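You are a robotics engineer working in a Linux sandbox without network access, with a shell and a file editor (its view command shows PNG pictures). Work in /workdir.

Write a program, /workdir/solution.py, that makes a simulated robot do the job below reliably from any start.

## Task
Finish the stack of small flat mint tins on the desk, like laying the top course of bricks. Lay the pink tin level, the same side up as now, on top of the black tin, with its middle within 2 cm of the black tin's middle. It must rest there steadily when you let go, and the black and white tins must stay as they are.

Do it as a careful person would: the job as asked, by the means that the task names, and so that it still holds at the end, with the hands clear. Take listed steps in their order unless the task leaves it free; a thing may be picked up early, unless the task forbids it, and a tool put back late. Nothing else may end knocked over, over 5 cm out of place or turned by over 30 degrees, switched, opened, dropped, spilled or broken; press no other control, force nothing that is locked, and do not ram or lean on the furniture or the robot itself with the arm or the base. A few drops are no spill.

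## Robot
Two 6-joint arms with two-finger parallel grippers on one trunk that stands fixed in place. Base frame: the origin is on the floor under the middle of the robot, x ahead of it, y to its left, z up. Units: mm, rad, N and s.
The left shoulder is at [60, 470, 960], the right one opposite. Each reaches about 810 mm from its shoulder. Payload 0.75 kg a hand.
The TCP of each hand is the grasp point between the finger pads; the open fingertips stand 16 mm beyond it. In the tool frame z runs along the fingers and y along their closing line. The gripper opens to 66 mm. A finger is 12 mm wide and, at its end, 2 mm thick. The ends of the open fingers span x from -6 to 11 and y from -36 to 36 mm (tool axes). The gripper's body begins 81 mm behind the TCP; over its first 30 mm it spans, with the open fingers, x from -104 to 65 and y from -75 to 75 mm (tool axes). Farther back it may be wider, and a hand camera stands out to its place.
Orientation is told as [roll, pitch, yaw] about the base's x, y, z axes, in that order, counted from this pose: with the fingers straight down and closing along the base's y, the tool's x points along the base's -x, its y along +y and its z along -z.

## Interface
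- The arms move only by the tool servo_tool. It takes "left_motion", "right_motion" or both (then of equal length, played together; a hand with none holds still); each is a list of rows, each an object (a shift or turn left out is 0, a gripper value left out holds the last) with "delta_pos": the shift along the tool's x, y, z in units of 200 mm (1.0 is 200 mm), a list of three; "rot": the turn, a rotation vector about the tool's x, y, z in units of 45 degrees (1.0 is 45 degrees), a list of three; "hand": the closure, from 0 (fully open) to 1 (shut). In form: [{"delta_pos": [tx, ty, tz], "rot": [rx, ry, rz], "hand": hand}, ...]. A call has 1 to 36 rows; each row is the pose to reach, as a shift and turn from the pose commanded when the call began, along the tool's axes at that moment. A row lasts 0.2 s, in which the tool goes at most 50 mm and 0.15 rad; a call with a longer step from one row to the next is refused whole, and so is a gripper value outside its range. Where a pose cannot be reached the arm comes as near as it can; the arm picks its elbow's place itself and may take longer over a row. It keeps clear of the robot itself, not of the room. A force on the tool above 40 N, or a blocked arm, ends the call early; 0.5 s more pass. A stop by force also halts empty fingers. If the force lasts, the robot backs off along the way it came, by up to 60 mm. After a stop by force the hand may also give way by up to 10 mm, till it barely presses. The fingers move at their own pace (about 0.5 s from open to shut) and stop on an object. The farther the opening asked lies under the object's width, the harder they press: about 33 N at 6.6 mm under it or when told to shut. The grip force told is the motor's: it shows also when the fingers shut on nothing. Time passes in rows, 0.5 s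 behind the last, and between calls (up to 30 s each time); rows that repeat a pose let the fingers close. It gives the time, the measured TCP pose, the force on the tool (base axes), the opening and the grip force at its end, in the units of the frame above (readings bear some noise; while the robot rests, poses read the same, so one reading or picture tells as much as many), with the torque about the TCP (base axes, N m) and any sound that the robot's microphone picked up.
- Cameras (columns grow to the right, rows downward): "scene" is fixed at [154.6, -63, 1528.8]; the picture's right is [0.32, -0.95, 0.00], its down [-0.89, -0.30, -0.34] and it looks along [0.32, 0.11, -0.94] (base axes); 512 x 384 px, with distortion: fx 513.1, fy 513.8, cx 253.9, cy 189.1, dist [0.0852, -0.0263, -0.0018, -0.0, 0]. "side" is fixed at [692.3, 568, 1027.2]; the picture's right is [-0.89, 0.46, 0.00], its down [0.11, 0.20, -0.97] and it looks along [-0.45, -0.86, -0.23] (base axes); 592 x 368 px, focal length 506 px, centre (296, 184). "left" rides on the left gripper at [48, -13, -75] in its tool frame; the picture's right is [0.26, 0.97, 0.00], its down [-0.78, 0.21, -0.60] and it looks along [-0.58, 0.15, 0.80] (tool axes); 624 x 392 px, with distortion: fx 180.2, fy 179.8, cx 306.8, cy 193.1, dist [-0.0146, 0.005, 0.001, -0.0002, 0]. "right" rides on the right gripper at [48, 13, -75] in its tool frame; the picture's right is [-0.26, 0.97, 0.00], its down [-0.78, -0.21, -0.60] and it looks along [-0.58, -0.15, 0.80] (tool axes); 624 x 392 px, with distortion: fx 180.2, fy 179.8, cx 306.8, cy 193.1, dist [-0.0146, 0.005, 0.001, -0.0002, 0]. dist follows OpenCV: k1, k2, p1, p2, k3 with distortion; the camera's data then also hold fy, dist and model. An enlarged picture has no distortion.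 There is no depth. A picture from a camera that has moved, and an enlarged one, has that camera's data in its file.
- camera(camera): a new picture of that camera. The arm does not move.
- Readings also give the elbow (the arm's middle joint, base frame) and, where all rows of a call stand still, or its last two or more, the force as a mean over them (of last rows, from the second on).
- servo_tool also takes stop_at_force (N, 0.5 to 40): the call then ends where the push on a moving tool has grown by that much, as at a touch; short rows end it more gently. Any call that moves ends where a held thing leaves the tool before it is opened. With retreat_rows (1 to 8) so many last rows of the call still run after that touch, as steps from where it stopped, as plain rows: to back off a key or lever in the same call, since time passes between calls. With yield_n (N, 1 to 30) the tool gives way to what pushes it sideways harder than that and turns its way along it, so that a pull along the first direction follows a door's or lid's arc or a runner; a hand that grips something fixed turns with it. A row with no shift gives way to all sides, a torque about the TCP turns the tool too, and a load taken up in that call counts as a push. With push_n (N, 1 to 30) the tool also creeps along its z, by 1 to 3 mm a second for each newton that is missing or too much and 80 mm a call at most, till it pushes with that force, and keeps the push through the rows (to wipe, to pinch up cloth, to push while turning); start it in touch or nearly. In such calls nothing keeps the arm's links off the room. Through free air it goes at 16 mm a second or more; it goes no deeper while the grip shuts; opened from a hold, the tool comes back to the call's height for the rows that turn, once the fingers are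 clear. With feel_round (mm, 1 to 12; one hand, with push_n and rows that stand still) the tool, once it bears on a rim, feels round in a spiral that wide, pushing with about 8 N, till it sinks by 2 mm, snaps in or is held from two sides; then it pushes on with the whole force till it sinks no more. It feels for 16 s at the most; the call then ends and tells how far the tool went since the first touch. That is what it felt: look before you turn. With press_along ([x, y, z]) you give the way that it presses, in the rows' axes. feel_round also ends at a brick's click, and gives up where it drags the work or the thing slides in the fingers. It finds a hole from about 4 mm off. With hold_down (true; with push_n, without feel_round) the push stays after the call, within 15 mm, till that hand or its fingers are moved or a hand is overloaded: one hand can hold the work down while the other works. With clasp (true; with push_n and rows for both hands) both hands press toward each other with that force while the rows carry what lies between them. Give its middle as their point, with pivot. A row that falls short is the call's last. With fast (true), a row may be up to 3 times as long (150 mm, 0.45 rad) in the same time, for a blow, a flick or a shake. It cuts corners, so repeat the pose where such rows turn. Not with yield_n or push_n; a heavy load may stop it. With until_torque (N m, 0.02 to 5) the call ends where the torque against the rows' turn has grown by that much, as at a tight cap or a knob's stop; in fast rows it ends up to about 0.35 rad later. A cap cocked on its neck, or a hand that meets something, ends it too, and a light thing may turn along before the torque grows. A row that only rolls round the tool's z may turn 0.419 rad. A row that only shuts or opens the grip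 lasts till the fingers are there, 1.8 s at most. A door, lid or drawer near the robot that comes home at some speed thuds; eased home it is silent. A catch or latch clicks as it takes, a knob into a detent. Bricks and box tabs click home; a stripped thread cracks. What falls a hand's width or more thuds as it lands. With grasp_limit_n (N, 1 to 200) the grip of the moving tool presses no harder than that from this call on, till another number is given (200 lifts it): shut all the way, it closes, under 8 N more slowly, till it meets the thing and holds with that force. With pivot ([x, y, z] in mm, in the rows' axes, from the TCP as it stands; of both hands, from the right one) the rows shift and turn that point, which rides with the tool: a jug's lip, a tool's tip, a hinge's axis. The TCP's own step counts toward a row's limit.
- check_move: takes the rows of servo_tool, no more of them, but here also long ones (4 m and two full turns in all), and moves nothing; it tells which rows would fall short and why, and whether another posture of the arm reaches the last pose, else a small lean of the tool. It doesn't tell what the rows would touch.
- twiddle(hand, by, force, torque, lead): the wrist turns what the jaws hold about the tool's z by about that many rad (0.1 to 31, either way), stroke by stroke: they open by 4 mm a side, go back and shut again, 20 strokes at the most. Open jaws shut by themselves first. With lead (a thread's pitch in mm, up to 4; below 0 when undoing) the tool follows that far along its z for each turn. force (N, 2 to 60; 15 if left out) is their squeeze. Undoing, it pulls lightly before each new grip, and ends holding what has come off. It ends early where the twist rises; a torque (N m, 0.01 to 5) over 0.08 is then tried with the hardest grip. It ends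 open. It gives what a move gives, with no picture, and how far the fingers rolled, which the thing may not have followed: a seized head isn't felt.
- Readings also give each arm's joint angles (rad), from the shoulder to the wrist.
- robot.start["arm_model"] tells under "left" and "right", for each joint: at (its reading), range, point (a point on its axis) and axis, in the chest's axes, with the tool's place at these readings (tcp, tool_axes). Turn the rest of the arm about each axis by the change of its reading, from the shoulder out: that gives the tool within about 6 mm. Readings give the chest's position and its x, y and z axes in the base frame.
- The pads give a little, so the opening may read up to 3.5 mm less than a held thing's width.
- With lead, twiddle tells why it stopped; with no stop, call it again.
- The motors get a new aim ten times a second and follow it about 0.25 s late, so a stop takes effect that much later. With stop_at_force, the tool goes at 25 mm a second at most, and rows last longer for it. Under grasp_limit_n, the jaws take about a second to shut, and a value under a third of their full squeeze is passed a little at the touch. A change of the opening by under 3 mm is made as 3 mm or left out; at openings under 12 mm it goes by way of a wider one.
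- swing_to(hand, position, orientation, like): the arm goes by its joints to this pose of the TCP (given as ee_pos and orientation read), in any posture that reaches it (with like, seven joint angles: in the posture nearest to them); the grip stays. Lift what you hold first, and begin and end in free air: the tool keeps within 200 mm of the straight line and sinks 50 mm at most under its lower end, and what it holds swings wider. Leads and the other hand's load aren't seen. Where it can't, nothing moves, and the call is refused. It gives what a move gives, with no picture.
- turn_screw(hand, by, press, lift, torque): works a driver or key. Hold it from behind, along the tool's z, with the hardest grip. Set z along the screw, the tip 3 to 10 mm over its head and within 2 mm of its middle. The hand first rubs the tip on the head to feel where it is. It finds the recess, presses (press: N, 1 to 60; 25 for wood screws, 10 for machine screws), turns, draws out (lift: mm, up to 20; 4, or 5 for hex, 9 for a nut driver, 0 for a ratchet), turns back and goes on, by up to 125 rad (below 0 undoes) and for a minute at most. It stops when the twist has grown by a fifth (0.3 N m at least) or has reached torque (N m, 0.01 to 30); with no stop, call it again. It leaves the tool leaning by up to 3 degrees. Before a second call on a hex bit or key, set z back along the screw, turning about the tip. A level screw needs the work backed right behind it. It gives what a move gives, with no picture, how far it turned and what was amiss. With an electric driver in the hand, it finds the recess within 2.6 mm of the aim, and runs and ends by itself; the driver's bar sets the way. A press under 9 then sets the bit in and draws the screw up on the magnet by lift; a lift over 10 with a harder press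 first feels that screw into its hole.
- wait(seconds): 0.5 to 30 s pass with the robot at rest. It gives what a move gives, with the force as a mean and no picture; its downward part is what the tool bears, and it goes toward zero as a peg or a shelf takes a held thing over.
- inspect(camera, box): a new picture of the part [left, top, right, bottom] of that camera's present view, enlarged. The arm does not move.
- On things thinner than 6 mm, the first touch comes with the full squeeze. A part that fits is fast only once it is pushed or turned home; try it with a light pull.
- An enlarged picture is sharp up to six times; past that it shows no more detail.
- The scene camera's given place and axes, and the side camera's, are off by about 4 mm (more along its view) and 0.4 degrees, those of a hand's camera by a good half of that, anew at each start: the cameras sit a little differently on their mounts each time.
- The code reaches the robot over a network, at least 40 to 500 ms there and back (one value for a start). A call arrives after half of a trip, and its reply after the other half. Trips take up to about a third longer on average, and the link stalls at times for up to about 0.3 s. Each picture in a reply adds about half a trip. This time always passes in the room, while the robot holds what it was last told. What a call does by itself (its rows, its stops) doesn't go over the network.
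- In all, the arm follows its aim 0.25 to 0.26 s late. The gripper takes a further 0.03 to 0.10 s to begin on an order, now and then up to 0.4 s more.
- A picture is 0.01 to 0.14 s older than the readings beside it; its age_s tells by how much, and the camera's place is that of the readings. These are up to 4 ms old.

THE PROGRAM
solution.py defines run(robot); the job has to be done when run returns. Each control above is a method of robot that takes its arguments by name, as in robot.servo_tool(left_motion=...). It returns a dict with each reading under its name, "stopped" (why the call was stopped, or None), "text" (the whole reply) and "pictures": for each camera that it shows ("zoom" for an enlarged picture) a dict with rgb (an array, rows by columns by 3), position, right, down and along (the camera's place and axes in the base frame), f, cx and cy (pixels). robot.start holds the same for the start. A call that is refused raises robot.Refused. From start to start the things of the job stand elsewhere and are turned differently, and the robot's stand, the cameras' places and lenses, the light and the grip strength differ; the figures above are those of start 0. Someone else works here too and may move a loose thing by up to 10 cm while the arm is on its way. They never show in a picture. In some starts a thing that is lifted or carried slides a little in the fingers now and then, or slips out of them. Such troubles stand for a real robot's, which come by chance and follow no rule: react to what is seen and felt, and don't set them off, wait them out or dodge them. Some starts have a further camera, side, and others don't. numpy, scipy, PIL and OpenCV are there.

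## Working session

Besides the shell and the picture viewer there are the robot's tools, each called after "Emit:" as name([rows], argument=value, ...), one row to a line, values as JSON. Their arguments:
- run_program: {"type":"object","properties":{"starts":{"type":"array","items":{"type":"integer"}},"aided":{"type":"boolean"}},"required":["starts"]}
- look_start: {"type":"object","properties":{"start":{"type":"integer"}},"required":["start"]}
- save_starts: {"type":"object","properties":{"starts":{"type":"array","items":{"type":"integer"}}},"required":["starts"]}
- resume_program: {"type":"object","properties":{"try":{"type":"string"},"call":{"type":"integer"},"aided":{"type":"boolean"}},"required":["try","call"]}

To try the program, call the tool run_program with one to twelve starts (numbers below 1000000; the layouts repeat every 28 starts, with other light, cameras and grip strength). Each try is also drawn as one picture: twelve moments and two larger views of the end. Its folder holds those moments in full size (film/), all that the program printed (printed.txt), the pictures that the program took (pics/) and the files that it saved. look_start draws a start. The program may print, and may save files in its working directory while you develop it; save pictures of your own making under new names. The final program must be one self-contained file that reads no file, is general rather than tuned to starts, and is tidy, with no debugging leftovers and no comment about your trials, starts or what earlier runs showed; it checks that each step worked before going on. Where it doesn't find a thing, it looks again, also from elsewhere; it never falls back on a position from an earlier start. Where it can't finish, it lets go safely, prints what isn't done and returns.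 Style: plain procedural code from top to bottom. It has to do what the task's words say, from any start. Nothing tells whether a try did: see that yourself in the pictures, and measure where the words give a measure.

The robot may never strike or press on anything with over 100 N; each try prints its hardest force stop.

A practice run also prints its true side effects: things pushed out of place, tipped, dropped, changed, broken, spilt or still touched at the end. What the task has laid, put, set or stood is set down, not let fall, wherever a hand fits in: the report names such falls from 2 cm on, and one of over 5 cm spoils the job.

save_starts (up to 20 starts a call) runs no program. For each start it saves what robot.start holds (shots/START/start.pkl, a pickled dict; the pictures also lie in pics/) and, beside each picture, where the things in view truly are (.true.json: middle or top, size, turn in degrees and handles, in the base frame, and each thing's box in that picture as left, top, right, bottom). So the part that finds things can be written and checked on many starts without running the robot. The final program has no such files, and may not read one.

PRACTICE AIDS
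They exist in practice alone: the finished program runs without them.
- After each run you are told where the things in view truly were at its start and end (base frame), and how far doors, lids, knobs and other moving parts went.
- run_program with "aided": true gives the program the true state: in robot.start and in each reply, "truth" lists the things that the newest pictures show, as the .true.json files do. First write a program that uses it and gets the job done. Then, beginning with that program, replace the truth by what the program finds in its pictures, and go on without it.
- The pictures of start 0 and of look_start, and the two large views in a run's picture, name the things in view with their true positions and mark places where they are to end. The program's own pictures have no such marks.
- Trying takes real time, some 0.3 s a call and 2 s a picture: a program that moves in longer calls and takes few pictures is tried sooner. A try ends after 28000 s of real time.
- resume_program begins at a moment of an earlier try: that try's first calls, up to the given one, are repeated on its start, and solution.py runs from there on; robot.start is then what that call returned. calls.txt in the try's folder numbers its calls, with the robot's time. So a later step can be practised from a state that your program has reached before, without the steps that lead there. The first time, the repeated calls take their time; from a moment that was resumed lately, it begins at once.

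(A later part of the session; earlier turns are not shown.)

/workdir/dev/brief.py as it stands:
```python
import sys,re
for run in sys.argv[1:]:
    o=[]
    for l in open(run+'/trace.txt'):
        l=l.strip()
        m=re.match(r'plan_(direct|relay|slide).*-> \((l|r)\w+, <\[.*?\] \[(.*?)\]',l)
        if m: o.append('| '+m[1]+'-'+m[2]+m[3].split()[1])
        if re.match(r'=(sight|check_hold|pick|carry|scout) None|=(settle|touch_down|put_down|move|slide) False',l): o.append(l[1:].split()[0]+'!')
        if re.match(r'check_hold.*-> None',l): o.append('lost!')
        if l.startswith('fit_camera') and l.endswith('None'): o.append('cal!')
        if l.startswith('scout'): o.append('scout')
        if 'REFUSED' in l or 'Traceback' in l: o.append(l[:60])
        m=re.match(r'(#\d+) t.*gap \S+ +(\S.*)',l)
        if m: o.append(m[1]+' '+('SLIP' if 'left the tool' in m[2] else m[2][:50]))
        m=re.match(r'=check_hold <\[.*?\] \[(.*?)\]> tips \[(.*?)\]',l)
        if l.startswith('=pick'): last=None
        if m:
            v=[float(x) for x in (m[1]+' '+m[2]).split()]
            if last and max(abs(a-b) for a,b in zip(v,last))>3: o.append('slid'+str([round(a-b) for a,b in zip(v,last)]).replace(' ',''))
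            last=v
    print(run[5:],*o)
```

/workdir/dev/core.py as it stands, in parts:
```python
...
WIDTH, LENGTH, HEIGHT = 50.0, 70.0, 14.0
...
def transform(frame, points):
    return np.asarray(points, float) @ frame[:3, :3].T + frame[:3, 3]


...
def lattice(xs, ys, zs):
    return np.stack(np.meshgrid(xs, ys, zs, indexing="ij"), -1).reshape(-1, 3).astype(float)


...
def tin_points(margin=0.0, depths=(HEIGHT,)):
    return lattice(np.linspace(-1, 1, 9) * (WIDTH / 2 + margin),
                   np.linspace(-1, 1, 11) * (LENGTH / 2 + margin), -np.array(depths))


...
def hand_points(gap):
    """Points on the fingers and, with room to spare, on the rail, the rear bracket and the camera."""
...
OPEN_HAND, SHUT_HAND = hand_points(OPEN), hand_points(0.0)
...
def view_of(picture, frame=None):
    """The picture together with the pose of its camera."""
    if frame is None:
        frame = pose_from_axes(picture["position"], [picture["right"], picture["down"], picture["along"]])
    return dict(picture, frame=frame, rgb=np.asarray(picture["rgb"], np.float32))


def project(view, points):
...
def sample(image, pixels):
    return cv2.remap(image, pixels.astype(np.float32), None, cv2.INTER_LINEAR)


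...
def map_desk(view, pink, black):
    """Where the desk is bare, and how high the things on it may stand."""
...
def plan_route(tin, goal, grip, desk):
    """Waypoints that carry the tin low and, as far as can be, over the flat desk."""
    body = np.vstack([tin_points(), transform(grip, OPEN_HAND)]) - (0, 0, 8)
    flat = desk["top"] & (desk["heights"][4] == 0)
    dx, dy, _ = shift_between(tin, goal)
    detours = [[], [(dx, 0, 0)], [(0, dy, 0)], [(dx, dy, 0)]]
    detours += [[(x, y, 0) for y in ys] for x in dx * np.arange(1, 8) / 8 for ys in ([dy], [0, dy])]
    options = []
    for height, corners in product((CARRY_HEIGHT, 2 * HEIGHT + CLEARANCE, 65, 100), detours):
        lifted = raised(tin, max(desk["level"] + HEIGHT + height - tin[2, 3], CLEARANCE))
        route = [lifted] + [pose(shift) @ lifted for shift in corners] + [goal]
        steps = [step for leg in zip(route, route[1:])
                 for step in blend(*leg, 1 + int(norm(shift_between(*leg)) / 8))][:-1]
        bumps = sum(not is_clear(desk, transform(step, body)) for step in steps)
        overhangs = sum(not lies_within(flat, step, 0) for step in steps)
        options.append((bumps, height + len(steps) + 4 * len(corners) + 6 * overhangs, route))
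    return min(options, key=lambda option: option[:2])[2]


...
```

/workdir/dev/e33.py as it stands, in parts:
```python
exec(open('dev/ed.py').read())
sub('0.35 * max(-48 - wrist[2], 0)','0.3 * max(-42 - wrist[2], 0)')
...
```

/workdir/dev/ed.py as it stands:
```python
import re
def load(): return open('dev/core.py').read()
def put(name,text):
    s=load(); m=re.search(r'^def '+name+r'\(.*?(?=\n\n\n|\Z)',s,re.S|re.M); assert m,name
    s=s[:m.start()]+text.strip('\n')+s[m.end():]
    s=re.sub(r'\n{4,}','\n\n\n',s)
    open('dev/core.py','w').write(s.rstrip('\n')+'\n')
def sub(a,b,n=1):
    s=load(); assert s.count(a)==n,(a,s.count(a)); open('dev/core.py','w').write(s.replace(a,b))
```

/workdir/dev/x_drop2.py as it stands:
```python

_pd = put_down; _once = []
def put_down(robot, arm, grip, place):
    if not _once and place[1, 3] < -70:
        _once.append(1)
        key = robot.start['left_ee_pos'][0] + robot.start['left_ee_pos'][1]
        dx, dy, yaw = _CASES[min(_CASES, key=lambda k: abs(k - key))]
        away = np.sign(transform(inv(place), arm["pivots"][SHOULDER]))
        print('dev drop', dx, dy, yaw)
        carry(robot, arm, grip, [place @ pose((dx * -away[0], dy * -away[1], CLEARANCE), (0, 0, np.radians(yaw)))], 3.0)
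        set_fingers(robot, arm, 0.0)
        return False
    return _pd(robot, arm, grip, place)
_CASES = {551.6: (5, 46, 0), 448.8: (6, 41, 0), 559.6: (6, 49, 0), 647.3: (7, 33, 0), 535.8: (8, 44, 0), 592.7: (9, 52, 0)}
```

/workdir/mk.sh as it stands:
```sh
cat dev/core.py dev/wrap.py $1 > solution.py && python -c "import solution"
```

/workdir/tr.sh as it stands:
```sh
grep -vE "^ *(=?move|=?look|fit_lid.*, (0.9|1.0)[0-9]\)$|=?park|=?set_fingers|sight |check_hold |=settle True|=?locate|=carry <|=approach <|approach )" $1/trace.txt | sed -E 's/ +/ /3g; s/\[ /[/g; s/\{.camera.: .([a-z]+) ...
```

```bash
cd /workdir && export OMP_NUM_THREADS=1 && sh mk.sh dev/x_drop2.py && tail -1 solution.py
```

```text
_CASES = {551.6: (5, 46, 0), 448.8: (6, 41, 0), 559.6: (6, 49, 0), 647.3: (7, 33, 0), 535.8: (8, 44, 0), 592.7: (9, 52, 0)}
```

Emit:
run_program(starts=[2,7,8], aided=true)

```text
start 2: the program ran to its end; ended at 289 s after 179 calls; force stops 0; side effects: none; picture: runs/021_start2/film.png
truly, at the start (base frame, mm): mint tin middle [431.0, 94.0, 732.0], turned 180.0 degrees; mint tin middle [530.0, -90.0, 746.0], turned 180.0 degrees; mint tin middle [530.0, -90.0, 732.0], turned 180.0 degrees; portable speaker volume dial middle [690.0, -19.0, 796.0], turned to 0.0 degrees (shut 0.0, open 180.0)
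truly, at the end (base frame, mm): mint tin middle [530.0, -95.0, 760.0], turned 180.0 degrees; mint tin middle [529.0, -94.0, 746.0], turned 180.0 degrees; hair clip jaw middle [451.0, 610.0, 732.0], turned to -0.0 degrees (shut 0.0, open 30.0); hair clip middle [450.0, 610.0, 728.0], turned -150.0 degrees; drinking bottle middle [540.0, 650.0, 806.0], turned 180.0 degrees; cup lid middle [460.0, 770.0, 894.0], turned 180.0 degrees; takeaway cup middle [460.0, 770.0, 805.0], turned 180.0 degrees
truly, parts that move: portable speaker volume dial turns from 0 (shut) to 180 (open) degrees: 0 at the start, 0 to 0 on the way, 0 at the end; hair clip jaw turns from 0 (shut) to 30 (open) degrees: -0 at the start, -0 to -0 on the way, -0 at the end; portable speaker power button slides from 0 (shut) to 2 (open) mm: -0 at the start, -0 to -0 on the way, -0 at the end
dev drop 6 41 0
Done: the pink tin lies on the black tin.

start 7: the program ran to its end; ended at 195 s after 105 calls; force stops 0; side effects: desk sachet tipped; picture: runs/021_start7/film.png
truly, at the start (base frame, mm): mint tin middle [546.0, 137.0, 732.0], turned 180.0 degrees; mint tin middle [530.0, -90.0, 746.0], turned 180.0 degrees; mint tin middle [530.0, -90.0, 732.0], turned 180.0 degrees; portable speaker volume dial middle [690.0, -19.0, 796.0], turned to 0.0 degrees (shut 0.0, open 180.0); computer mouse middle [730.0, 250.0, 746.0], turned -160.0 degrees; mouse mat middle [740.0, 220.0, 726.0], turned -176.0 degrees; portable speaker middle [730.0, -15.0, 754.0], turned -175.0 degrees
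truly, at the end (base frame, mm): mint tin middle [530.0, 19.0, 732.0], turned -177.0 degrees; mint tin middle [530.0, -90.0, 746.0], turned 180.0 degrees; hair clip jaw middle [451.0, 610.0, 732.0], turned to -0.0 degrees (shut 0.0, open 30.0); hair clip middle [450.0, 610.0, 728.0], turned -150.0 degrees; drinking bottle middle [540.0, 650.0, 806.0], turned 180.0 degrees
truly, parts that move: portable speaker volume dial turns from 0 (shut) to 180 (open) degrees: 0 at the start, 0 to 0 on the way, 0 at the end; hair clip jaw turns from 0 (shut) to 30 (open) degrees: -0 at the start, -0 to -0 on the way, -0 at the end; portable speaker power button slides from 0 (shut) to 2 (open) mm: -0 at the start, -0 to -0 on the way, -0 at the end; laptop lid turns from 0 (shut) to 115 (open) degrees: -0 at the start, -0 to -0 on the way, -0 at the end
dev drop 8 44 0
Not done: the lids of the pink and the black tin were not both found.

start 8: the program ran to its end; ended at 267 s after 148 calls; force stops 0; side effects: none; picture: runs/021_start8/film.png
truly, at the start (base frame, mm): mint tin middle [536.0, 39.0, 732.0], turned -180.0 degrees; mint tin middle [530.0, -90.0, 746.0], turned -180.0 degrees; mint tin middle [530.0, -90.0, 732.0], turned -180.0 degrees; portable speaker volume dial middle [690.0, -18.0, 796.0], turned to 0.0 degrees (shut 0.0, open 180.0); computer mouse middle [730.0, 250.0, 746.0], turned -160.0 degrees; mouse mat middle [740.0, 220.0, 726.0], turned -176.0 degrees; portable speaker middle [730.0, -15.0, 754.0], turned -175.0 degrees
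truly, at the end (base frame, mm): mint tin middle [529.0, -89.0, 760.0], turned 179.0 degrees; mint tin middle [530.0, -89.0, 746.0], turned 180.0 degrees; bottle cap middle [540.0, 650.0, 876.0], turned 180.0 degrees; hair clip jaw middle [451.0, 610.0, 732.0], turned to -0.0 degrees (shut 0.0, open 30.0); hair clip middle [450.0, 610.0, 728.0], turned -150.0 degrees; drinking bottle middle [540.0, 650.0, 806.0], turned 180.0 degrees; cup lid middle [460.0, 770.0, 894.0], turned 180.0 degrees; takeaway cup middle [460.0, 770.0, 805.0], turned 180.0 degrees
truly, parts that move: portable speaker volume dial turns from 0 (shut) to 180 (open) degrees: 0 at the start, 0 to 0 on the way, 0 at the end; hair clip jaw turns from 0 (shut) to 30 (open) degrees: -0 at the start, -0 to -0 on the way, -0 at the end; portable speaker power button slides from 0 (shut) to 2 (open) mm: -0 at the start, -0 to -0 on the way, -0 at the end
dev drop 9 52 0
Done: the pink tin lies on the black tin.
```

```bash
cd /workdir && export OMP_NUM_THREADS=1 && python dev/brief.py runs/021_*; sh mk.sh && tail -2 solution.py
```

```text
021_start2 | relay-l20. slid[0,1,-1,0,0,3] | direct-r35. #57 SLIP move! settle! carry! | direct-r35. | relay-r65. #102 SLIP move! settle! carry! | relay-r55. slid[-2,2,-1,0,2,3] | direct-r35.
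021_start7 | relay-l20. | direct-r35. scout scout!
021_start8 | relay-l30. | direct-r35. | relay-r65. slid[0,-4,0,0,0,0] | direct-r35.
        open('trace.txt', 'w').write('\n'.join(_T) + '\n')
        _pk.dump(_L, open('log.pkl', 'wb'))
```

Emit:
run_program(starts=[196,197,198,199,200,201,202,203,204,207,208,225])

```text
start 196: the program ran to its end; ended at 92 s after 43 calls; force stops 0; side effects: none; picture: runs/022_start196/film.png
truly, at the start (base frame, mm): mint tin middle [454.0, 42.0, 732.0], turned 180.0 degrees; mint tin middle [480.0, -90.0, 746.0], turned 180.0 degrees; mint tin middle [480.0, -90.0, 732.0], turned 180.0 degrees; portable speaker volume dial middle [640.0, -19.0, 796.0], turned to 0.0 degrees (shut 0.0, open 180.0); portable speaker middle [680.0, -15.0, 754.0], turned -175.0 degrees
truly, at the end (base frame, mm): mint tin middle [479.0, -91.0, 760.0], turned 180.0 degrees; mint tin middle [480.0, -90.0, 746.0], turned 179.0 degrees; bottle cap middle [490.0, 650.0, 876.0], turned 180.0 degrees; hair clip jaw middle [401.0, 610.0, 732.0], turned to -0.0 degrees (shut 0.0, open 30.0); hair clip middle [400.0, 610.0, 728.0], turned -150.0 degrees; drinking bottle middle [490.0, 650.0, 806.0], turned 180.0 degrees; cup lid middle [410.0, 770.0, 894.0], turned 180.0 degrees; takeaway cup middle [410.0, 770.0, 805.0], turned 180.0 degrees
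truly, parts that move: portable speaker volume dial turns from 0 (shut) to 180 (open) degrees: 0 at the start, 0 to 0 on the way, 0 at the end; hair clip jaw turns from 0 (shut) to 30 (open) degrees: -0 at the start, -0 to -0 on the way, -0 at the end; portable speaker power button slides from 0 (shut) to 2 (open) mm: -0 at the start, -0 to -0 on the way, -0 at the end
Done: the pink tin lies on the black tin.

start 197: the program ran to its end; ended at 104 s after 54 calls; force stops 0; side effects: none; picture: runs/022_start197/film.png
truly, at the start (base frame, mm): mint tin middle [545.0, -66.0, 732.0], turned 180.0 degrees; mint tin middle [480.0, -90.0, 746.0], turned 180.0 degrees; mint tin middle [480.0, -90.0, 732.0], turned 180.0 degrees; portable speaker volume dial middle [640.0, -19.0, 796.0], turned to 0.0 degrees (shut 0.0, open 180.0); portable speaker middle [680.0, -15.0, 754.0], turned -175.0 degrees; portable speaker power button middle [740.0, -10.0, 786.0], slid to -0.0 (shut 0.0, open 2.0)
truly, at the end (base frame, mm): mint tin middle [478.0, -83.0, 760.0], turned 179.0 degrees; mint tin middle [480.0, -92.0, 746.0], turned 178.0 degrees; bottle cap middle [490.0, 650.0, 876.0], turned 180.0 degrees; hair clip jaw middle [401.0, 610.0, 732.0], turned to -0.0 degrees (shut 0.0, open 30.0); hair clip middle [400.0, 610.0, 728.0], turned -150.0 degrees; drinking bottle middle [490.0, 650.0, 806.0], turned 180.0 degrees; takeaway cup middle [410.0, 770.0, 805.0], turned 180.0 degrees
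truly, parts that move: portable speaker volume dial turns from 0 (shut) to 180 (open) degrees: 0 at the start, 0 to 0 on the way, 0 at the end; portable speaker power button slides from 0 (shut) to 2 (open) mm: -0 at the start, -0 to -0 on the way, -0 at the end; hair clip jaw turns from 0 (shut) to 30 (open) degrees: -0 at the start, -0 to -0 on the way, -0 at the end
Done: the pink tin lies on the black tin.

start 198: the program ran to its end; ended at 82 s after 51 calls; force stops 0; side effects: none; picture: runs/022_start198/film.png
truly, at the start (base frame, mm): mint tin middle [431.0, 94.0, 732.0], turned 180.0 degrees; mint tin middle [530.0, -90.0, 746.0], turned 180.0 degrees; mint tin middle [530.0, -90.0, 732.0], turned 180.0 degrees; portable speaker volume dial middle [690.0, -19.0, 796.0], turned to 0.0 degrees (shut 0.0, open 180.0)
truly, at the end (base frame, mm): mint tin middle [527.0, -90.0, 760.0], turned 180.0 degrees; mint tin middle [529.0, -89.0, 746.0], turned -180.0 degrees; hair clip middle [450.0, 610.0, 728.0], turned -150.0 degrees; drinking bottle middle [540.0, 650.0, 806.0], turned 180.0 degrees; cup lid middle [460.0, 770.0, 894.0], turned 180.0 degrees; takeaway cup middle [460.0, 770.0, 805.0], turned 180.0 degrees
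truly, parts that move: portable speaker volume dial turns from 0 (shut) to 180 (open) degrees: 0 at the start, 0 to 0 on the way, 0 at the end; portable speaker power button slides from 0 (shut) to 2 (open) mm: -0 at the start, -0 to -0 on the way, -0 at the end
Done: the pink tin lies on the black tin.

start 199: the program ran to its end; ended at 161 s after 82 calls; force stops 0; side effects: none; picture: runs/022_start199/film.png
truly, at the start (base frame, mm): mint tin middle [480.0, 97.0, 732.0], turned 180.0 degrees; mint tin middle [480.0, -90.0, 746.0], turned 180.0 degrees; mint tin middle [480.0, -90.0, 732.0], turned 180.0 degrees; portable speaker volume dial middle [640.0, -19.0, 796.0], turned to 0.0 degrees (shut 0.0, open 180.0); computer mouse middle [680.0, 250.0, 746.0], turned -160.0 degrees; portable speaker middle [680.0, -15.0, 754.0], turned -175.0 degrees; mouse mat middle [690.0, 220.0, 726.0], turned -176.0 degrees; portable speaker power button middle [740.0, -10.0, 786.0], slid to -0.0 (shut 0.0, open 2.0)
truly, at the end (base frame, mm): mint tin middle [483.0, -92.0, 760.0], turned 180.0 degrees; mint tin middle [480.0, -90.0, 746.0], turned 180.0 degrees; bottle cap middle [490.0, 650.0, 876.0], turned 180.0 degrees; hair clip jaw middle [401.0, 610.0, 732.0], turned to -0.0 degrees (shut 0.0, open 30.0); hair clip middle [400.0, 610.0, 728.0], turned -150.0 degrees; drinking bottle middle [490.0, 650.0, 806.0], turned 180.0 degrees; cup lid middle [410.0, 770.0, 894.0], turned 180.0 degrees; takeaway cup middle [410.0, 770.0, 805.0], turned 180.0 degrees; mint tin middle [480.0, -90.0, 732.0], turned 180.0 degrees
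truly, parts that move: portable speaker volume dial turns from 0 (shut) to 180 (open) degrees: 0 at the start, 0 to 0 on the way, 0 at the end; portable speaker power button slides from 0 (shut) to 2 (open) mm: -0 at the start, -0 to -0 on the way, -0 at the end; hair clip jaw turns from 0 (shut) to 30 (open) degrees: -0 at the start, -0 to -0 on the way, -0 at the end
Done: the pink tin lies on the black tin.

start 200: the program ran to its end; ended at 149 s after 80 calls; force stops 0; side effects: none; picture: runs/022_start200/film.png
truly, at the start (base frame, mm): mint tin middle [485.0, 129.0, 732.0], turned -180.0 degrees; mint tin middle [480.0, -90.0, 746.0], turned -180.0 degrees; mint tin middle [480.0, -90.0, 732.0], turned -180.0 degrees; portable speaker volume dial middle [640.0, -18.0, 796.0], turned to 0.0 degrees (shut 0.0, open 180.0)
truly, at the end (base frame, mm): mint tin middle [478.0, -90.0, 760.0], turned 180.0 degrees; mint tin middle [479.0, -89.0, 746.0], turned -180.0 degrees; hair clip jaw middle [401.0, 610.0, 732.0], turned to -0.0 degrees (shut 0.0, open 30.0); hair clip middle [400.0, 610.0, 728.0], turned -150.0 degrees; drinking bottle middle [490.0, 650.0, 806.0], turned 180.0 degrees; cup lid middle [410.0, 770.0, 894.0], turned 180.0 degrees; takeaway cup middle [410.0, 770.0, 805.0], turned 180.0 degrees; mint tin middle [480.0, -90.0, 732.0], turned -180.0 degrees
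truly, parts that move: portable speaker volume dial turns from 0 (shut) to 180 (open) degrees: 0 at the start, 0 to 0 on the way, 0 at the end; hair clip jaw turns from 0 (shut) to 30 (open) degrees: -0 at the start, -0 to -0 on the way, -0 at the end; portable speaker power button slides from 0 (shut) to 2 (open) mm: -0 at the start, -0 to -0 on the way, -0 at the end
Done: the pink tin lies on the black tin.

start 201: the program ran to its end; ended at 170 s after 92 calls; force stops 0; side effects: none; picture: runs/022_start201/film.png
truly, at the start (base frame, mm): mint tin middle [602.0, 166.0, 732.0], turned 180.0 degrees; mint tin middle [530.0, -90.0, 746.0], turned 180.0 degrees; mint tin middle [530.0, -90.0, 732.0], turned 180.0 degrees; portable speaker volume dial middle [690.0, -19.0, 796.0], turned to 0.0 degrees (shut 0.0, open 180.0)
truly, at the end (base frame, mm): mint tin middle [528.0, -89.0, 760.0], turned -179.0 degrees; mint tin middle [530.0, -90.0, 746.0], turned 180.0 degrees; bottle cap middle [540.0, 650.0, 876.0], turned 180.0 degrees; hair clip jaw middle [451.0, 610.0, 732.0], turned to -0.0 degrees (shut 0.0, open 30.0); hair clip middle [450.0, 610.0, 728.0], turned -150.0 degrees; drinking bottle middle [540.0, 650.0, 806.0], turned 180.0 degrees; cup lid middle [460.0, 770.0, 894.0], turned 180.0 degrees
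truly, parts that move: portable speaker volume dial turns from 0 (shut) to 180 (open) degrees: 0 at the start, 0 to 0 on the way, 0 at the end; hair clip jaw turns from 0 (shut) to 30 (open) degrees: -0 at the start, -0 to -0 on the way, -0 at the end; portable speaker power button slides from 0 (shut) to 2 (open) mm: -0 at the start, -0 to -0 on the way, -0 at the end; laptop lid turns from 0 (shut) to 115 (open) degrees: -0 at the start, -0 to -0 on the way, -0 at the end
Done: the pink tin lies on the black tin.

start 202: the program ran to its end; ended at 96 s after 45 calls; force stops 0; side effects: none; picture: runs/022_start202/film.png
truly, at the start (base frame, mm): mint tin middle [441.0, -20.0, 732.0], turned 180.0 degrees; mint tin middle [530.0, -90.0, 746.0], turned 180.0 degrees; mint tin middle [530.0, -90.0, 732.0], turned 180.0 degrees; portable speaker volume dial middle [690.0, -19.0, 796.0], turned to 0.0 degrees (shut 0.0, open 180.0)
truly, at the end (base frame, mm): mint tin middle [531.0, -90.0, 760.0], turned -180.0 degrees; mint tin middle [529.0, -90.0, 746.0], turned 179.0 degrees; bottle cap middle [540.0, 650.0, 876.0], turned 180.0 degrees; hair clip jaw middle [451.0, 610.0, 732.0], turned to -0.0 degrees (shut 0.0, open 30.0); hair clip middle [450.0, 610.0, 728.0], turned -150.0 degrees; drinking bottle middle [540.0, 650.0, 806.0], turned 180.0 degrees; cup lid middle [460.0, 770.0, 894.0], turned 180.0 degrees
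truly, parts that move: portable speaker volume dial turns from 0 (shut) to 180 (open) degrees: 0 at the start, 0 to 0 on the way, 0 at the end; hair clip jaw turns from 0 (shut) to 30 (open) degrees: -0 at the start, -0 to -0 on the way, -0 at the end; portable speaker power button slides from 0 (shut) to 2 (open) mm: -0 at the start, -0 to -0 on the way, -0 at the end
Done: the pink tin lies on the black tin.

start 203: the program ran to its end; ended at 161 s after 80 calls; force stops 0; side effects: none; picture: runs/022_start203/film.png
truly, at the start (base frame, mm): mint tin middle [546.0, 137.0, 732.0], turned -180.0 degrees; mint tin middle [530.0, -90.0, 746.0], turned -180.0 degrees; mint tin middle [530.0, -90.0, 732.0], turned -180.0 degrees; portable speaker volume dial middle [690.0, -18.0, 796.0], turned to 0.0 degrees (shut 0.0, open 180.0); computer mouse middle [730.0, 250.0, 746.0], turned -160.0 degrees; mouse mat middle [740.0, 220.0, 726.0], turned -176.0 degrees; portable speaker middle [730.0, -15.0, 754.0], turned -175.0 degrees
truly, at the end (base frame, mm): mint tin middle [528.0, -91.0, 760.0], turned -180.0 degrees; mint tin middle [530.0, -89.0, 746.0], turned -180.0 degrees; hair clip jaw middle [451.0, 610.0, 732.0], turned to -0.0 degrees (shut 0.0, open 30.0); hair clip middle [450.0, 610.0, 728.0], turned -150.0 degrees; drinking bottle middle [540.0, 650.0, 806.0], turned 180.0 degrees; cup lid middle [460.0, 770.0, 894.0], turned 180.0 degrees
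truly, parts that move: portable speaker volume dial turns from 0 (shut) to 180 (open) degrees: 0 at the start, 0 to 0 on the way, 0 at the end; hair clip jaw turns from 0 (shut) to 30 (open) degrees: -0 at the start, -0 to -0 on the way, -0 at the end; portable speaker power button slides from 0 (shut) to 2 (open) mm: -0 at the start, -0 to -0 on the way, -0 at the end; laptop lid turns from 0 (shut) to 115 (open) degrees: -0 at the start, -0 to -0 on the way, -0 at the end
Done: the pink tin lies on the black tin.

start 204: the program ran to its end; ended at 141 s after 79 calls; force stops 0; side effects: none; picture: runs/022_start204/film.png
truly, at the start (base frame, mm): mint tin middle [536.0, 39.0, 732.0], turned -180.0 degrees; mint tin middle [530.0, -90.0, 746.0], turned -180.0 degrees; mint tin middle [530.0, -90.0, 732.0], turned -180.0 degrees; portable speaker volume dial middle [690.0, -18.0, 796.0], turned to 0.0 degrees (shut 0.0, open 180.0); computer mouse middle [730.0, 250.0, 746.0], turned -160.0 degrees; mouse mat middle [740.0, 220.0, 726.0], turned -176.0 degrees; portable speaker middle [730.0, -15.0, 754.0], turned -175.0 degrees
truly, at the end (base frame, mm): mint tin middle [533.0, -90.0, 760.0], turned 179.0 degrees; mint tin middle [530.0, -90.0, 746.0], turned 179.0 degrees; bottle cap middle [540.0, 650.0, 876.0], turned 180.0 degrees; hair clip jaw middle [451.0, 610.0, 732.0], turned to -0.0 degrees (shut 0.0, open 30.0); hair clip middle [450.0, 610.0, 728.0], turned -150.0 degrees; drinking bottle middle [540.0, 650.0, 806.0], turned 180.0 degrees; cup lid middle [460.0, 770.0, 894.0], turned 180.0 degrees; takeaway cup middle [460.0, 770.0, 805.0], turned 180.0 degrees
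truly, parts that move: portable speaker volume dial turns from 0 (shut) to 180 (open) degrees: 0 at the start, 0 to 0 on the way, 0 at the end; hair clip jaw turns from 0 (shut) to 30 (open) degrees: -0 at the start, -0 to -0 on the way, -0 at the end; portable speaker power button slides from 0 (shut) to 2 (open) mm: -0 at the start, -0 to -0 on the way, -0 at the end
Done: the pink tin lies on the black tin.

start 207: the program ran to its end; ended at 164 s after 83 calls; force stops 0; side effects: none; picture: runs/022_start207/film.png
truly, at the start (base frame, mm): mint tin middle [589.0, 141.0, 732.0], turned 180.0 degrees; mint tin middle [530.0, -90.0, 746.0], turned 180.0 degrees; mint tin middle [530.0, -90.0, 732.0], turned 180.0 degrees; portable speaker volume dial middle [690.0, -19.0, 796.0], turned to 0.0 degrees (shut 0.0, open 180.0); computer mouse middle [730.0, 250.0, 746.0], turned -160.0 degrees; mouse mat middle [740.0, 220.0, 726.0], turned -176.0 degrees
truly, at the end (base frame, mm): mint tin middle [534.0, -91.0, 760.0], turned 180.0 degrees; mint tin middle [531.0, -89.0, 746.0], turned 179.0 degrees; bottle cap middle [540.0, 650.0, 876.0], turned 180.0 degrees; hair clip jaw middle [451.0, 610.0, 732.0], turned to -0.0 degrees (shut 0.0, open 30.0); hair clip middle [450.0, 610.0, 728.0], turned -150.0 degrees; drinking bottle middle [540.0, 650.0, 806.0], turned 180.0 degrees; cup lid middle [460.0, 770.0, 894.0], turned 180.0 degrees
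truly, parts that move: portable speaker volume dial turns from 0 (shut) to 180 (open) degrees: 0 at the start, 0 to 0 on the way, 0 at the end; hair clip jaw turns from 0 (shut) to 30 (open) degrees: -0 at the start, -0 to -0 on the way, -0 at the end; portable speaker power button slides from 0 (shut) to 2 (open) mm: -0 at the start, -0 to -0 on the way, -0 at the end; laptop lid turns from 0 (shut) to 115 (open) degrees: -0 at the start, -0 to -0 on the way, -0 at the end
Done: the pink tin lies on the black tin.

start 208: the program ran to its end; ended at 156 s after 80 calls; force stops 0; side effects: none; picture: runs/022_start208/film.png
truly, at the start (base frame, mm): mint tin middle [541.0, 29.0, 732.0], turned 180.0 degrees; mint tin middle [480.0, -90.0, 746.0], turned 180.0 degrees; mint tin middle [480.0, -90.0, 732.0], turned 180.0 degrees; portable speaker volume dial middle [640.0, -19.0, 796.0], turned to 0.0 degrees (shut 0.0, open 180.0); computer mouse middle [680.0, 250.0, 746.0], turned -160.0 degrees; mouse mat middle [690.0, 220.0, 726.0], turned -176.0 degrees; portable speaker middle [680.0, -15.0, 754.0], turned -175.0 degrees; portable speaker power button middle [740.0, -10.0, 786.0], slid to -0.0 (shut 0.0, open 2.0)
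truly, at the end (base frame, mm): mint tin middle [481.0, -90.0, 760.0], turned -180.0 degrees; mint tin middle [480.0, -89.0, 746.0], turned 180.0 degrees; bottle cap middle [490.0, 650.0, 876.0], turned 180.0 degrees; hair clip jaw middle [401.0, 610.0, 732.0], turned to -0.0 degrees (shut 0.0, open 30.0); hair clip middle [400.0, 610.0, 728.0], turned -150.0 degrees; drinking bottle middle [490.0, 650.0, 806.0], turned 180.0 degrees; cup lid middle [410.0, 770.0, 894.0], turned 180.0 degrees; takeaway cup middle [410.0, 770.0, 805.0], turned 180.0 degrees
truly, parts that move: portable speaker volume dial turns from 0 (shut) to 180 (open) degrees: 0 at the start, 0 to 0 on the way, 0 at the end; portable speaker power button slides from 0 (shut) to 2 (open) mm: -0 at the start, -0 to -0 on the way, -0 at the end; hair clip jaw turns from 0 (shut) to 30 (open) degrees: -0 at the start, -0 to -0 on the way, -0 at the end
Done: the pink tin lies on the black tin.

start 225: the program ran to its end; ended at 367 s after 154 calls; force stops 0; side effects: none; picture: runs/022_start225/film.png
truly, at the start (base frame, mm): mint tin middle [545.0, -66.0, 732.0], turned 180.0 degrees; mint tin middle [480.0, -90.0, 746.0], turned 180.0 degrees; mint tin middle [480.0, -90.0, 732.0], turned 180.0 degrees; portable speaker volume dial middle [640.0, -19.0, 796.0], turned to 0.0 degrees (shut 0.0, open 180.0); portable speaker middle [680.0, -15.0, 754.0], turned -175.0 degrees; portable speaker power button middle [740.0, -10.0, 786.0], slid to -0.0 (shut 0.0, open 2.0)
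truly, at the end (base frame, mm): mint tin middle [478.0, -90.0, 760.0], turned 180.0 degrees; mint tin middle [479.0, -90.0, 746.0], turned -180.0 degrees; bottle cap middle [490.0, 650.0, 876.0], turned 180.0 degrees; hair clip jaw middle [401.0, 610.0, 732.0], turned to -0.0 degrees (shut 0.0, open 30.0); hair clip middle [400.0, 610.0, 728.0], turned -150.0 degrees; drinking bottle middle [490.0, 650.0, 806.0], turned 180.0 degrees; takeaway cup middle [410.0, 770.0, 805.0], turned 180.0 degrees; mint tin middle [480.0, -90.0, 732.0], turned -180.0 degrees
truly, parts that move: portable speaker volume dial turns from 0 (shut) to 180 (open) degrees: 0 at the start, 0 to 0 on the way, 0 at the end; portable speaker power button slides from 0 (shut) to 2 (open) mm: -0 at the start, -0 to -0 on the way, -0 at the end; hair clip jaw turns from 0 (shut) to 30 (open) degrees: -0 at the start, -0 to -0 on the way, -0 at the end; laptop lid turns from 0 (shut) to 115 (open) degrees: -0 at the start, -0 to -0 on the way, -0 at the end
Done: the pink tin lies on the black tin.
```

```bash
cd /workdir && python dev/brief.py runs/022_*; sh tr.sh runs/022_start197 200 | grep -v fit_lid | awk '/=pick </{f=1} f' | head -50;  sh tr.sh runs/022_start225 190 | grep -E '^(=survey|plan_slide|=slide|plan_relay.*-> \(|plan_direct.*-> \()'
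```

```text
022_start196 | direct-r30.
022_start197 | slide-r21.5 | direct-r30. slid[1,2,0,0,0,10] #46 SLIP move! settle! carry! put_down!
022_start198 | direct-r35.
022_start199 | relay-l20. | direct-r20. slid[0,2,0,0,0,6]
022_start200 | relay-l15. | direct-r25. slid[1,0,0,0,0,4]
022_start201 | slide-l11.9 sight! sight! slide! | relay-l25. | direct-r35. slid[0,4,0,0,0,3]
022_start202 | direct-r35. cal!
022_start203 | relay-l25. | direct-r35. slid[0,1,0,0,0,6]
022_start204 | relay-l30. slid[-1,3,0,0,0,5] | direct-r35.
022_start207 | relay-l30. | direct-r35.
022_start208 | relay-l35. | direct-r25.
022_start225 | slide-r15.8 | direct-r30. #36 SLIP move! settle! carry! | direct-r30. sight! sight! pick! scout | slide-r20.7 | slide-r12.6 | direct-r25.
  =pick <[561.5 -113.6 739.4] [-0. 0. -169.5]>
  carry  right <[0. 10.2 5.9] [0. 30. 90.]> (<[561.5 -113.6 804.4] [0. 0. -169.5]>, <[528.4 -13.5 804.4] [0. 0. -169.5]>, <[473.3 -13.5 784.4] [0. 0. 178.1]>) 7.00
    settle  right <[563.4 -123.6 810.3] [-0. 30. -79.5]> 12.00 7.00
        #39 t79.6 r rows 10 at [561.9, -124.8, 807.5] [-0.6 31.2 -82.5] F [21.2, 9.6, -8.4] gap 49.0/33.4 
        #40 inspect right 
    =check_hold <[-0.3 10.8 3.5] [-2. 30.8 89. ]> tips [0.1 0.5 -9. ] tin <[559.7 -114.5 804.3] [1.2 1.3 -169.5]>
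    settle  right <[530.7 -24.1 807.9] [-2. 30.8 -80.5]> 12.00 7.00
        #41 t83.2 r rows 13 at [532.0, -24.4, 810.0] [-0.6 32.9 -82.9] F [-23.4, -16.8, 3.9] gap 48.6/33.1 
        #42 inspect right 
    =check_hold <[-0.4 11.7 13.2] [-1.4 33.3 89.2]> tips [-0.2 0.8 1.2] tin <[529.8 -13.5 796.1] [2.1 0.8 -169.7]>
    settle  right <[473.3 -25.2 797.6] [-1.4 33.3 -92.7]> 12.00 7.00
        #43 t86.0 r rows 9 at [474.0, -24.9, 798.8] [-1.1 34.9 -95.6] F [18.2, 13.0, -7.0] gap 48.6/32.9 
        #44 inspect right 
    =check_hold <[0.2 11.7 13. ] [1.6 33.1 90.6]> tips [-0.1 0.8 1. ] tin <[474. -12.7 786.2] [-0.2 -1.9 178. ]>
      #45 inspect right 
  =sight <[480.6 -92.9 757.1] [0. 0. 178.1]> skew [1.2 -1.9 -2.3] tips [9.1 -79.1 30.1]
  put_down  right <[0.2 11.7 13. ] [1.6 33.1 90.6]> <[480.6 -92.9 771.1] [0. 0. 178.1]>
    carry  right <[0.2 11.7 13. ] [1.6 33.1 90.6]> (<[480.6 -92.9 788.1] [0. 0. 178.1]>) 4.00
      settle  right <[480. -104.6 801.1] [1.6 33.1 -91.3]> 12.00 4.00
          #46 t89.4 r rows 11 at [480.3, -101.6, 802.0] [1. 35.8 -94. ] F [-0.5, -0.3, 0.6] gap 0.0/25.8 stopped in row 9 (right hand): the held thing left the tool; the commanded pose is now the meas
      =settle False
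    =carry None
  =put_down False
=transfer False
survey  (left, right) <[475. -89.6 754. ] [0. 0. 178.1]>
      #47 t92.3 r rows 11 at [479.5, -102.1, 876.4] [0.6 35.5 -94. ] F [-1.5, -0.1, -8.6] gap 0.0/25.7 
      #48 t97.6 r rows 23 at [297.6, -400.4, 1005.2] [2. 1.1 -2.7] F [10.2, 4.3, 0.0] gap 0.0/26.1 
      #49 t99.5 r rows 4 at [296.8, -401.6, 1005.3] [1.7 1.2 -2.7] F [6.4, 2.0, -0.5] gap 65.8/0.0 
  #50 camera scene 
    #51 inspect scene 
    #52 inspect scene 
    #53 inspect scene 
    #54 inspect scene 
=survey (<[473.7 -80. 768. ] [0. 0. 179.3]>, <[475. -89.6 754. ] [0. 0. 178.1]>, {})
=survey (<[542.  -65.2 736.3] [0. 0. 179.9]>, <[476.9 -88.9 750.3] [0. 0. 179.9]>, {})
plan_slide (left, right) <[542. -65.2 736.3] [0. 0. 179.9]> {} -> (right, <[5. 6.8 13.8] [19.6 15.8 92.8]>, <[21.8 -45.7 7.5] [19.6 15.8 92.8]>, [20.5 -54.6 0. ]) [0.2s]
=slide True
=survey (<[560.6 -112. 736.3] [0. 0. -170.2]>, <[476.9 -88.9 750.3] [0. 0. 179.9]>, {})
plan_direct (left, right) <[560.6 -112. 736.3] [0. 0. -170.2]> <[476.9 -88.9 764.3] [0. 0. 179.9]> {} -> (right, <[0. 10.2 5.9] [0. 30. 90.]>) [0.0s]
=survey (<[559.2 -114.1 736.2] [0. 0. -169.]>, <[476.9 -88.9 750.2] [0. 0. 179.9]>, {})
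plan_direct (left, right) <[559.2 -114.1 736.2] [0. 0. -169.]> <[476.9 -88.9 764.2] [0. 0. 179.9]> {} -> (right, <[0. 10.2 5.9] [0. 30. 90.]>) [0.0s]
=survey (<[654.1 -127.5 736.2] [0. 0. -164.6]>, <[476.9 -88.9 750.2] [0. 0. 179.9]>, {})
plan_slide (left, right) <[654.1 -127.5 736.2] [0. 0. -164.6]> {} -> (right, <[11.3 5.2 10.4] [40.9 20.7 82.4]>, None, [-84. -24. 0.]) [0.9s]
=slide True
=survey (<[602.1 -143. 736.2] [0. 0. -165.]>, <[476.9 -88.9 750.2] [0. 0. 179.9]>, {})
plan_slide (left, right) <[602.1 -143. 736.2] [0. 0. -165.]> {} -> (right, <[7. 4.3 14. ] [21.8 12.6 77.4]>, <[-38.5 -1.6 7.6] [21.8 12.6 77.4]>, [-36.5 -14.6 0. ]) [0.0s]
=slide True
=survey (<[576. -151.8 736.2] [0. 0. -167.4]>, <[476.9 -88.9 750.2] [0. 0. 179.9]>, {})
plan_direct (left, right) <[576. -151.8 736.2] [0. 0. -167.4]> <[476.9 -88.9 764.2] [0. 0. 179.9]> {} -> (right, <[0. 9. 6.] [0. 25. 90.]>) [0.0s]
=survey (<[475.  -89. 764.2] [0. 0. 179.8]>, <[476.9 -88.9 750.2] [0. 0. 179.9]>, {})
```

```bash
cd /workdir && export OMP_NUM_THREADS=1 && python - <<'EOF'
exec(open('dev/ed.py').read())
sub('body = np.vstack([tin_points(), transform(grip, OPEN_HAND)]) - (0, 0, 8)','body = np.vstack([tin_points(), transform(grip, hand_points(WIDTH))]) - (0, 0, 8)')
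EOF
timeout 500 python dev/replay.py runs/022_start197 runs/022_start225 runs/022_start202 && timeout 300 python dev/k9.py runs/022_start197 runs/022_start225 runs/022_start202 runs/016_start169 runs/013_start85; sh mk.sh
```

```text
[24, 52, 19]
runs/022_start197
  slide right [541. -64. 740.] 0 push [ 20. -55.   0.] 0.2
  direct right [ 556. -110.  785.] [523. -10. 785.] [468. -10. 785.] 0.2
runs/022_start225
  slide right [542. -65. 736.] 0 push [ 20. -55.   0.] 0.2
  direct right [ 561. -112.  781.] [526. -10. 781.] [467. -10. 781.] 0.2
  direct right [ 559. -114.  781.] [525. -10. 781.] [467. -10. 781.] 0.2
  slide right [ 654. -128.  736.] 0 drag [-84. -24.   0.] 0.8
  slide right [ 602. -143.  736.] 0 push [-36. -15.   0.] 0.1
  direct right [ 576. -152.  781.] [522. -10. 781.] [467. -10. 781.] 0.2
runs/022_start202
  direct right [447. -18. 765.] [526. -10. 786.] 0.1
runs/016_start169
  slide right [545. -59. 741.] 0 push [ 20. -55.   0.] 0.2
  direct right [ 562. -105.  765.] [527.  -5. 765.] [470.  -5. 786.] 0.2
runs/013_start85Traceback (most recent call last):
  File "/workdir/dev/k9.py", line 11, in <module>
    for name,n,pic,fr,a,_,tr in [x for x in pickle.load(open(f'{run}/fits.pkl','rb')) if x[0]=='map_desk']:
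                                                        ~~~~^^^^^^^^^^^^^^^^^^^^^^^^
FileNotFoundError: [Errno 2] No such file or directory: 'runs/013_start85/fits.pkl'
```

```bash
cd /workdir && export OMP_NUM_THREADS=1 && cat > dev/k14.py <<'EOF'
import sys,pickle,numpy as np,cv2
sys.path.insert(0,'dev'); import core as C
ims=[]
for run,i in (('022_start225',5),('022_start197',1),('022_start202',0)):
    name,n,pic,fr,a,_,tr=[x for x in pickle.load(open(f'runs/{run}/fits.pkl','rb')) if x[0]=='map_desk'][i]
    v=C.view_of(pic,fr); d=C.map_desk(v,*a)
    g=C.lattice(*(c+2*np.arange(k) for c,k in zip(C.MAP_CORNER,C.MAP_CELLS)),[d['level']]).reshape(*C.MAP_CELLS,3)
    im=C.sample(v['rgb'],C.project(v,g)).astype(np.uint8)
    for m,col in ((d['top'],(0,255,0)),(np.uint8(d['heights'][0]>0),(255,0,0))):
        cv2.drawContours(im,cv2.findContours(m,cv2.RETR_LIST,cv2.CHAIN_APPROX_NONE)[0],-1,col,1)
    print(run,'edge y at x=560:',-450+2*np.argmax(d['top'][155]),'black',a[1][:2,3])
    ims.append(im[::-1,::-1][:,60:400])
cv2.imwrite('v/k14.png',cv2.resize(np.hstack(ims)[...,::-1],None,fx=1.4,fy=1.4))
EOF
python dev/k14.py
```

```text
022_start225 edge y at x=560: -200 black [476.91455726 -88.89747579]
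022_start197 edge y at x=560: -198 black [475.00530682 -89.62467541]
022_start202 edge y at x=560: -200 black [535.25453368 -88.66075151]
```

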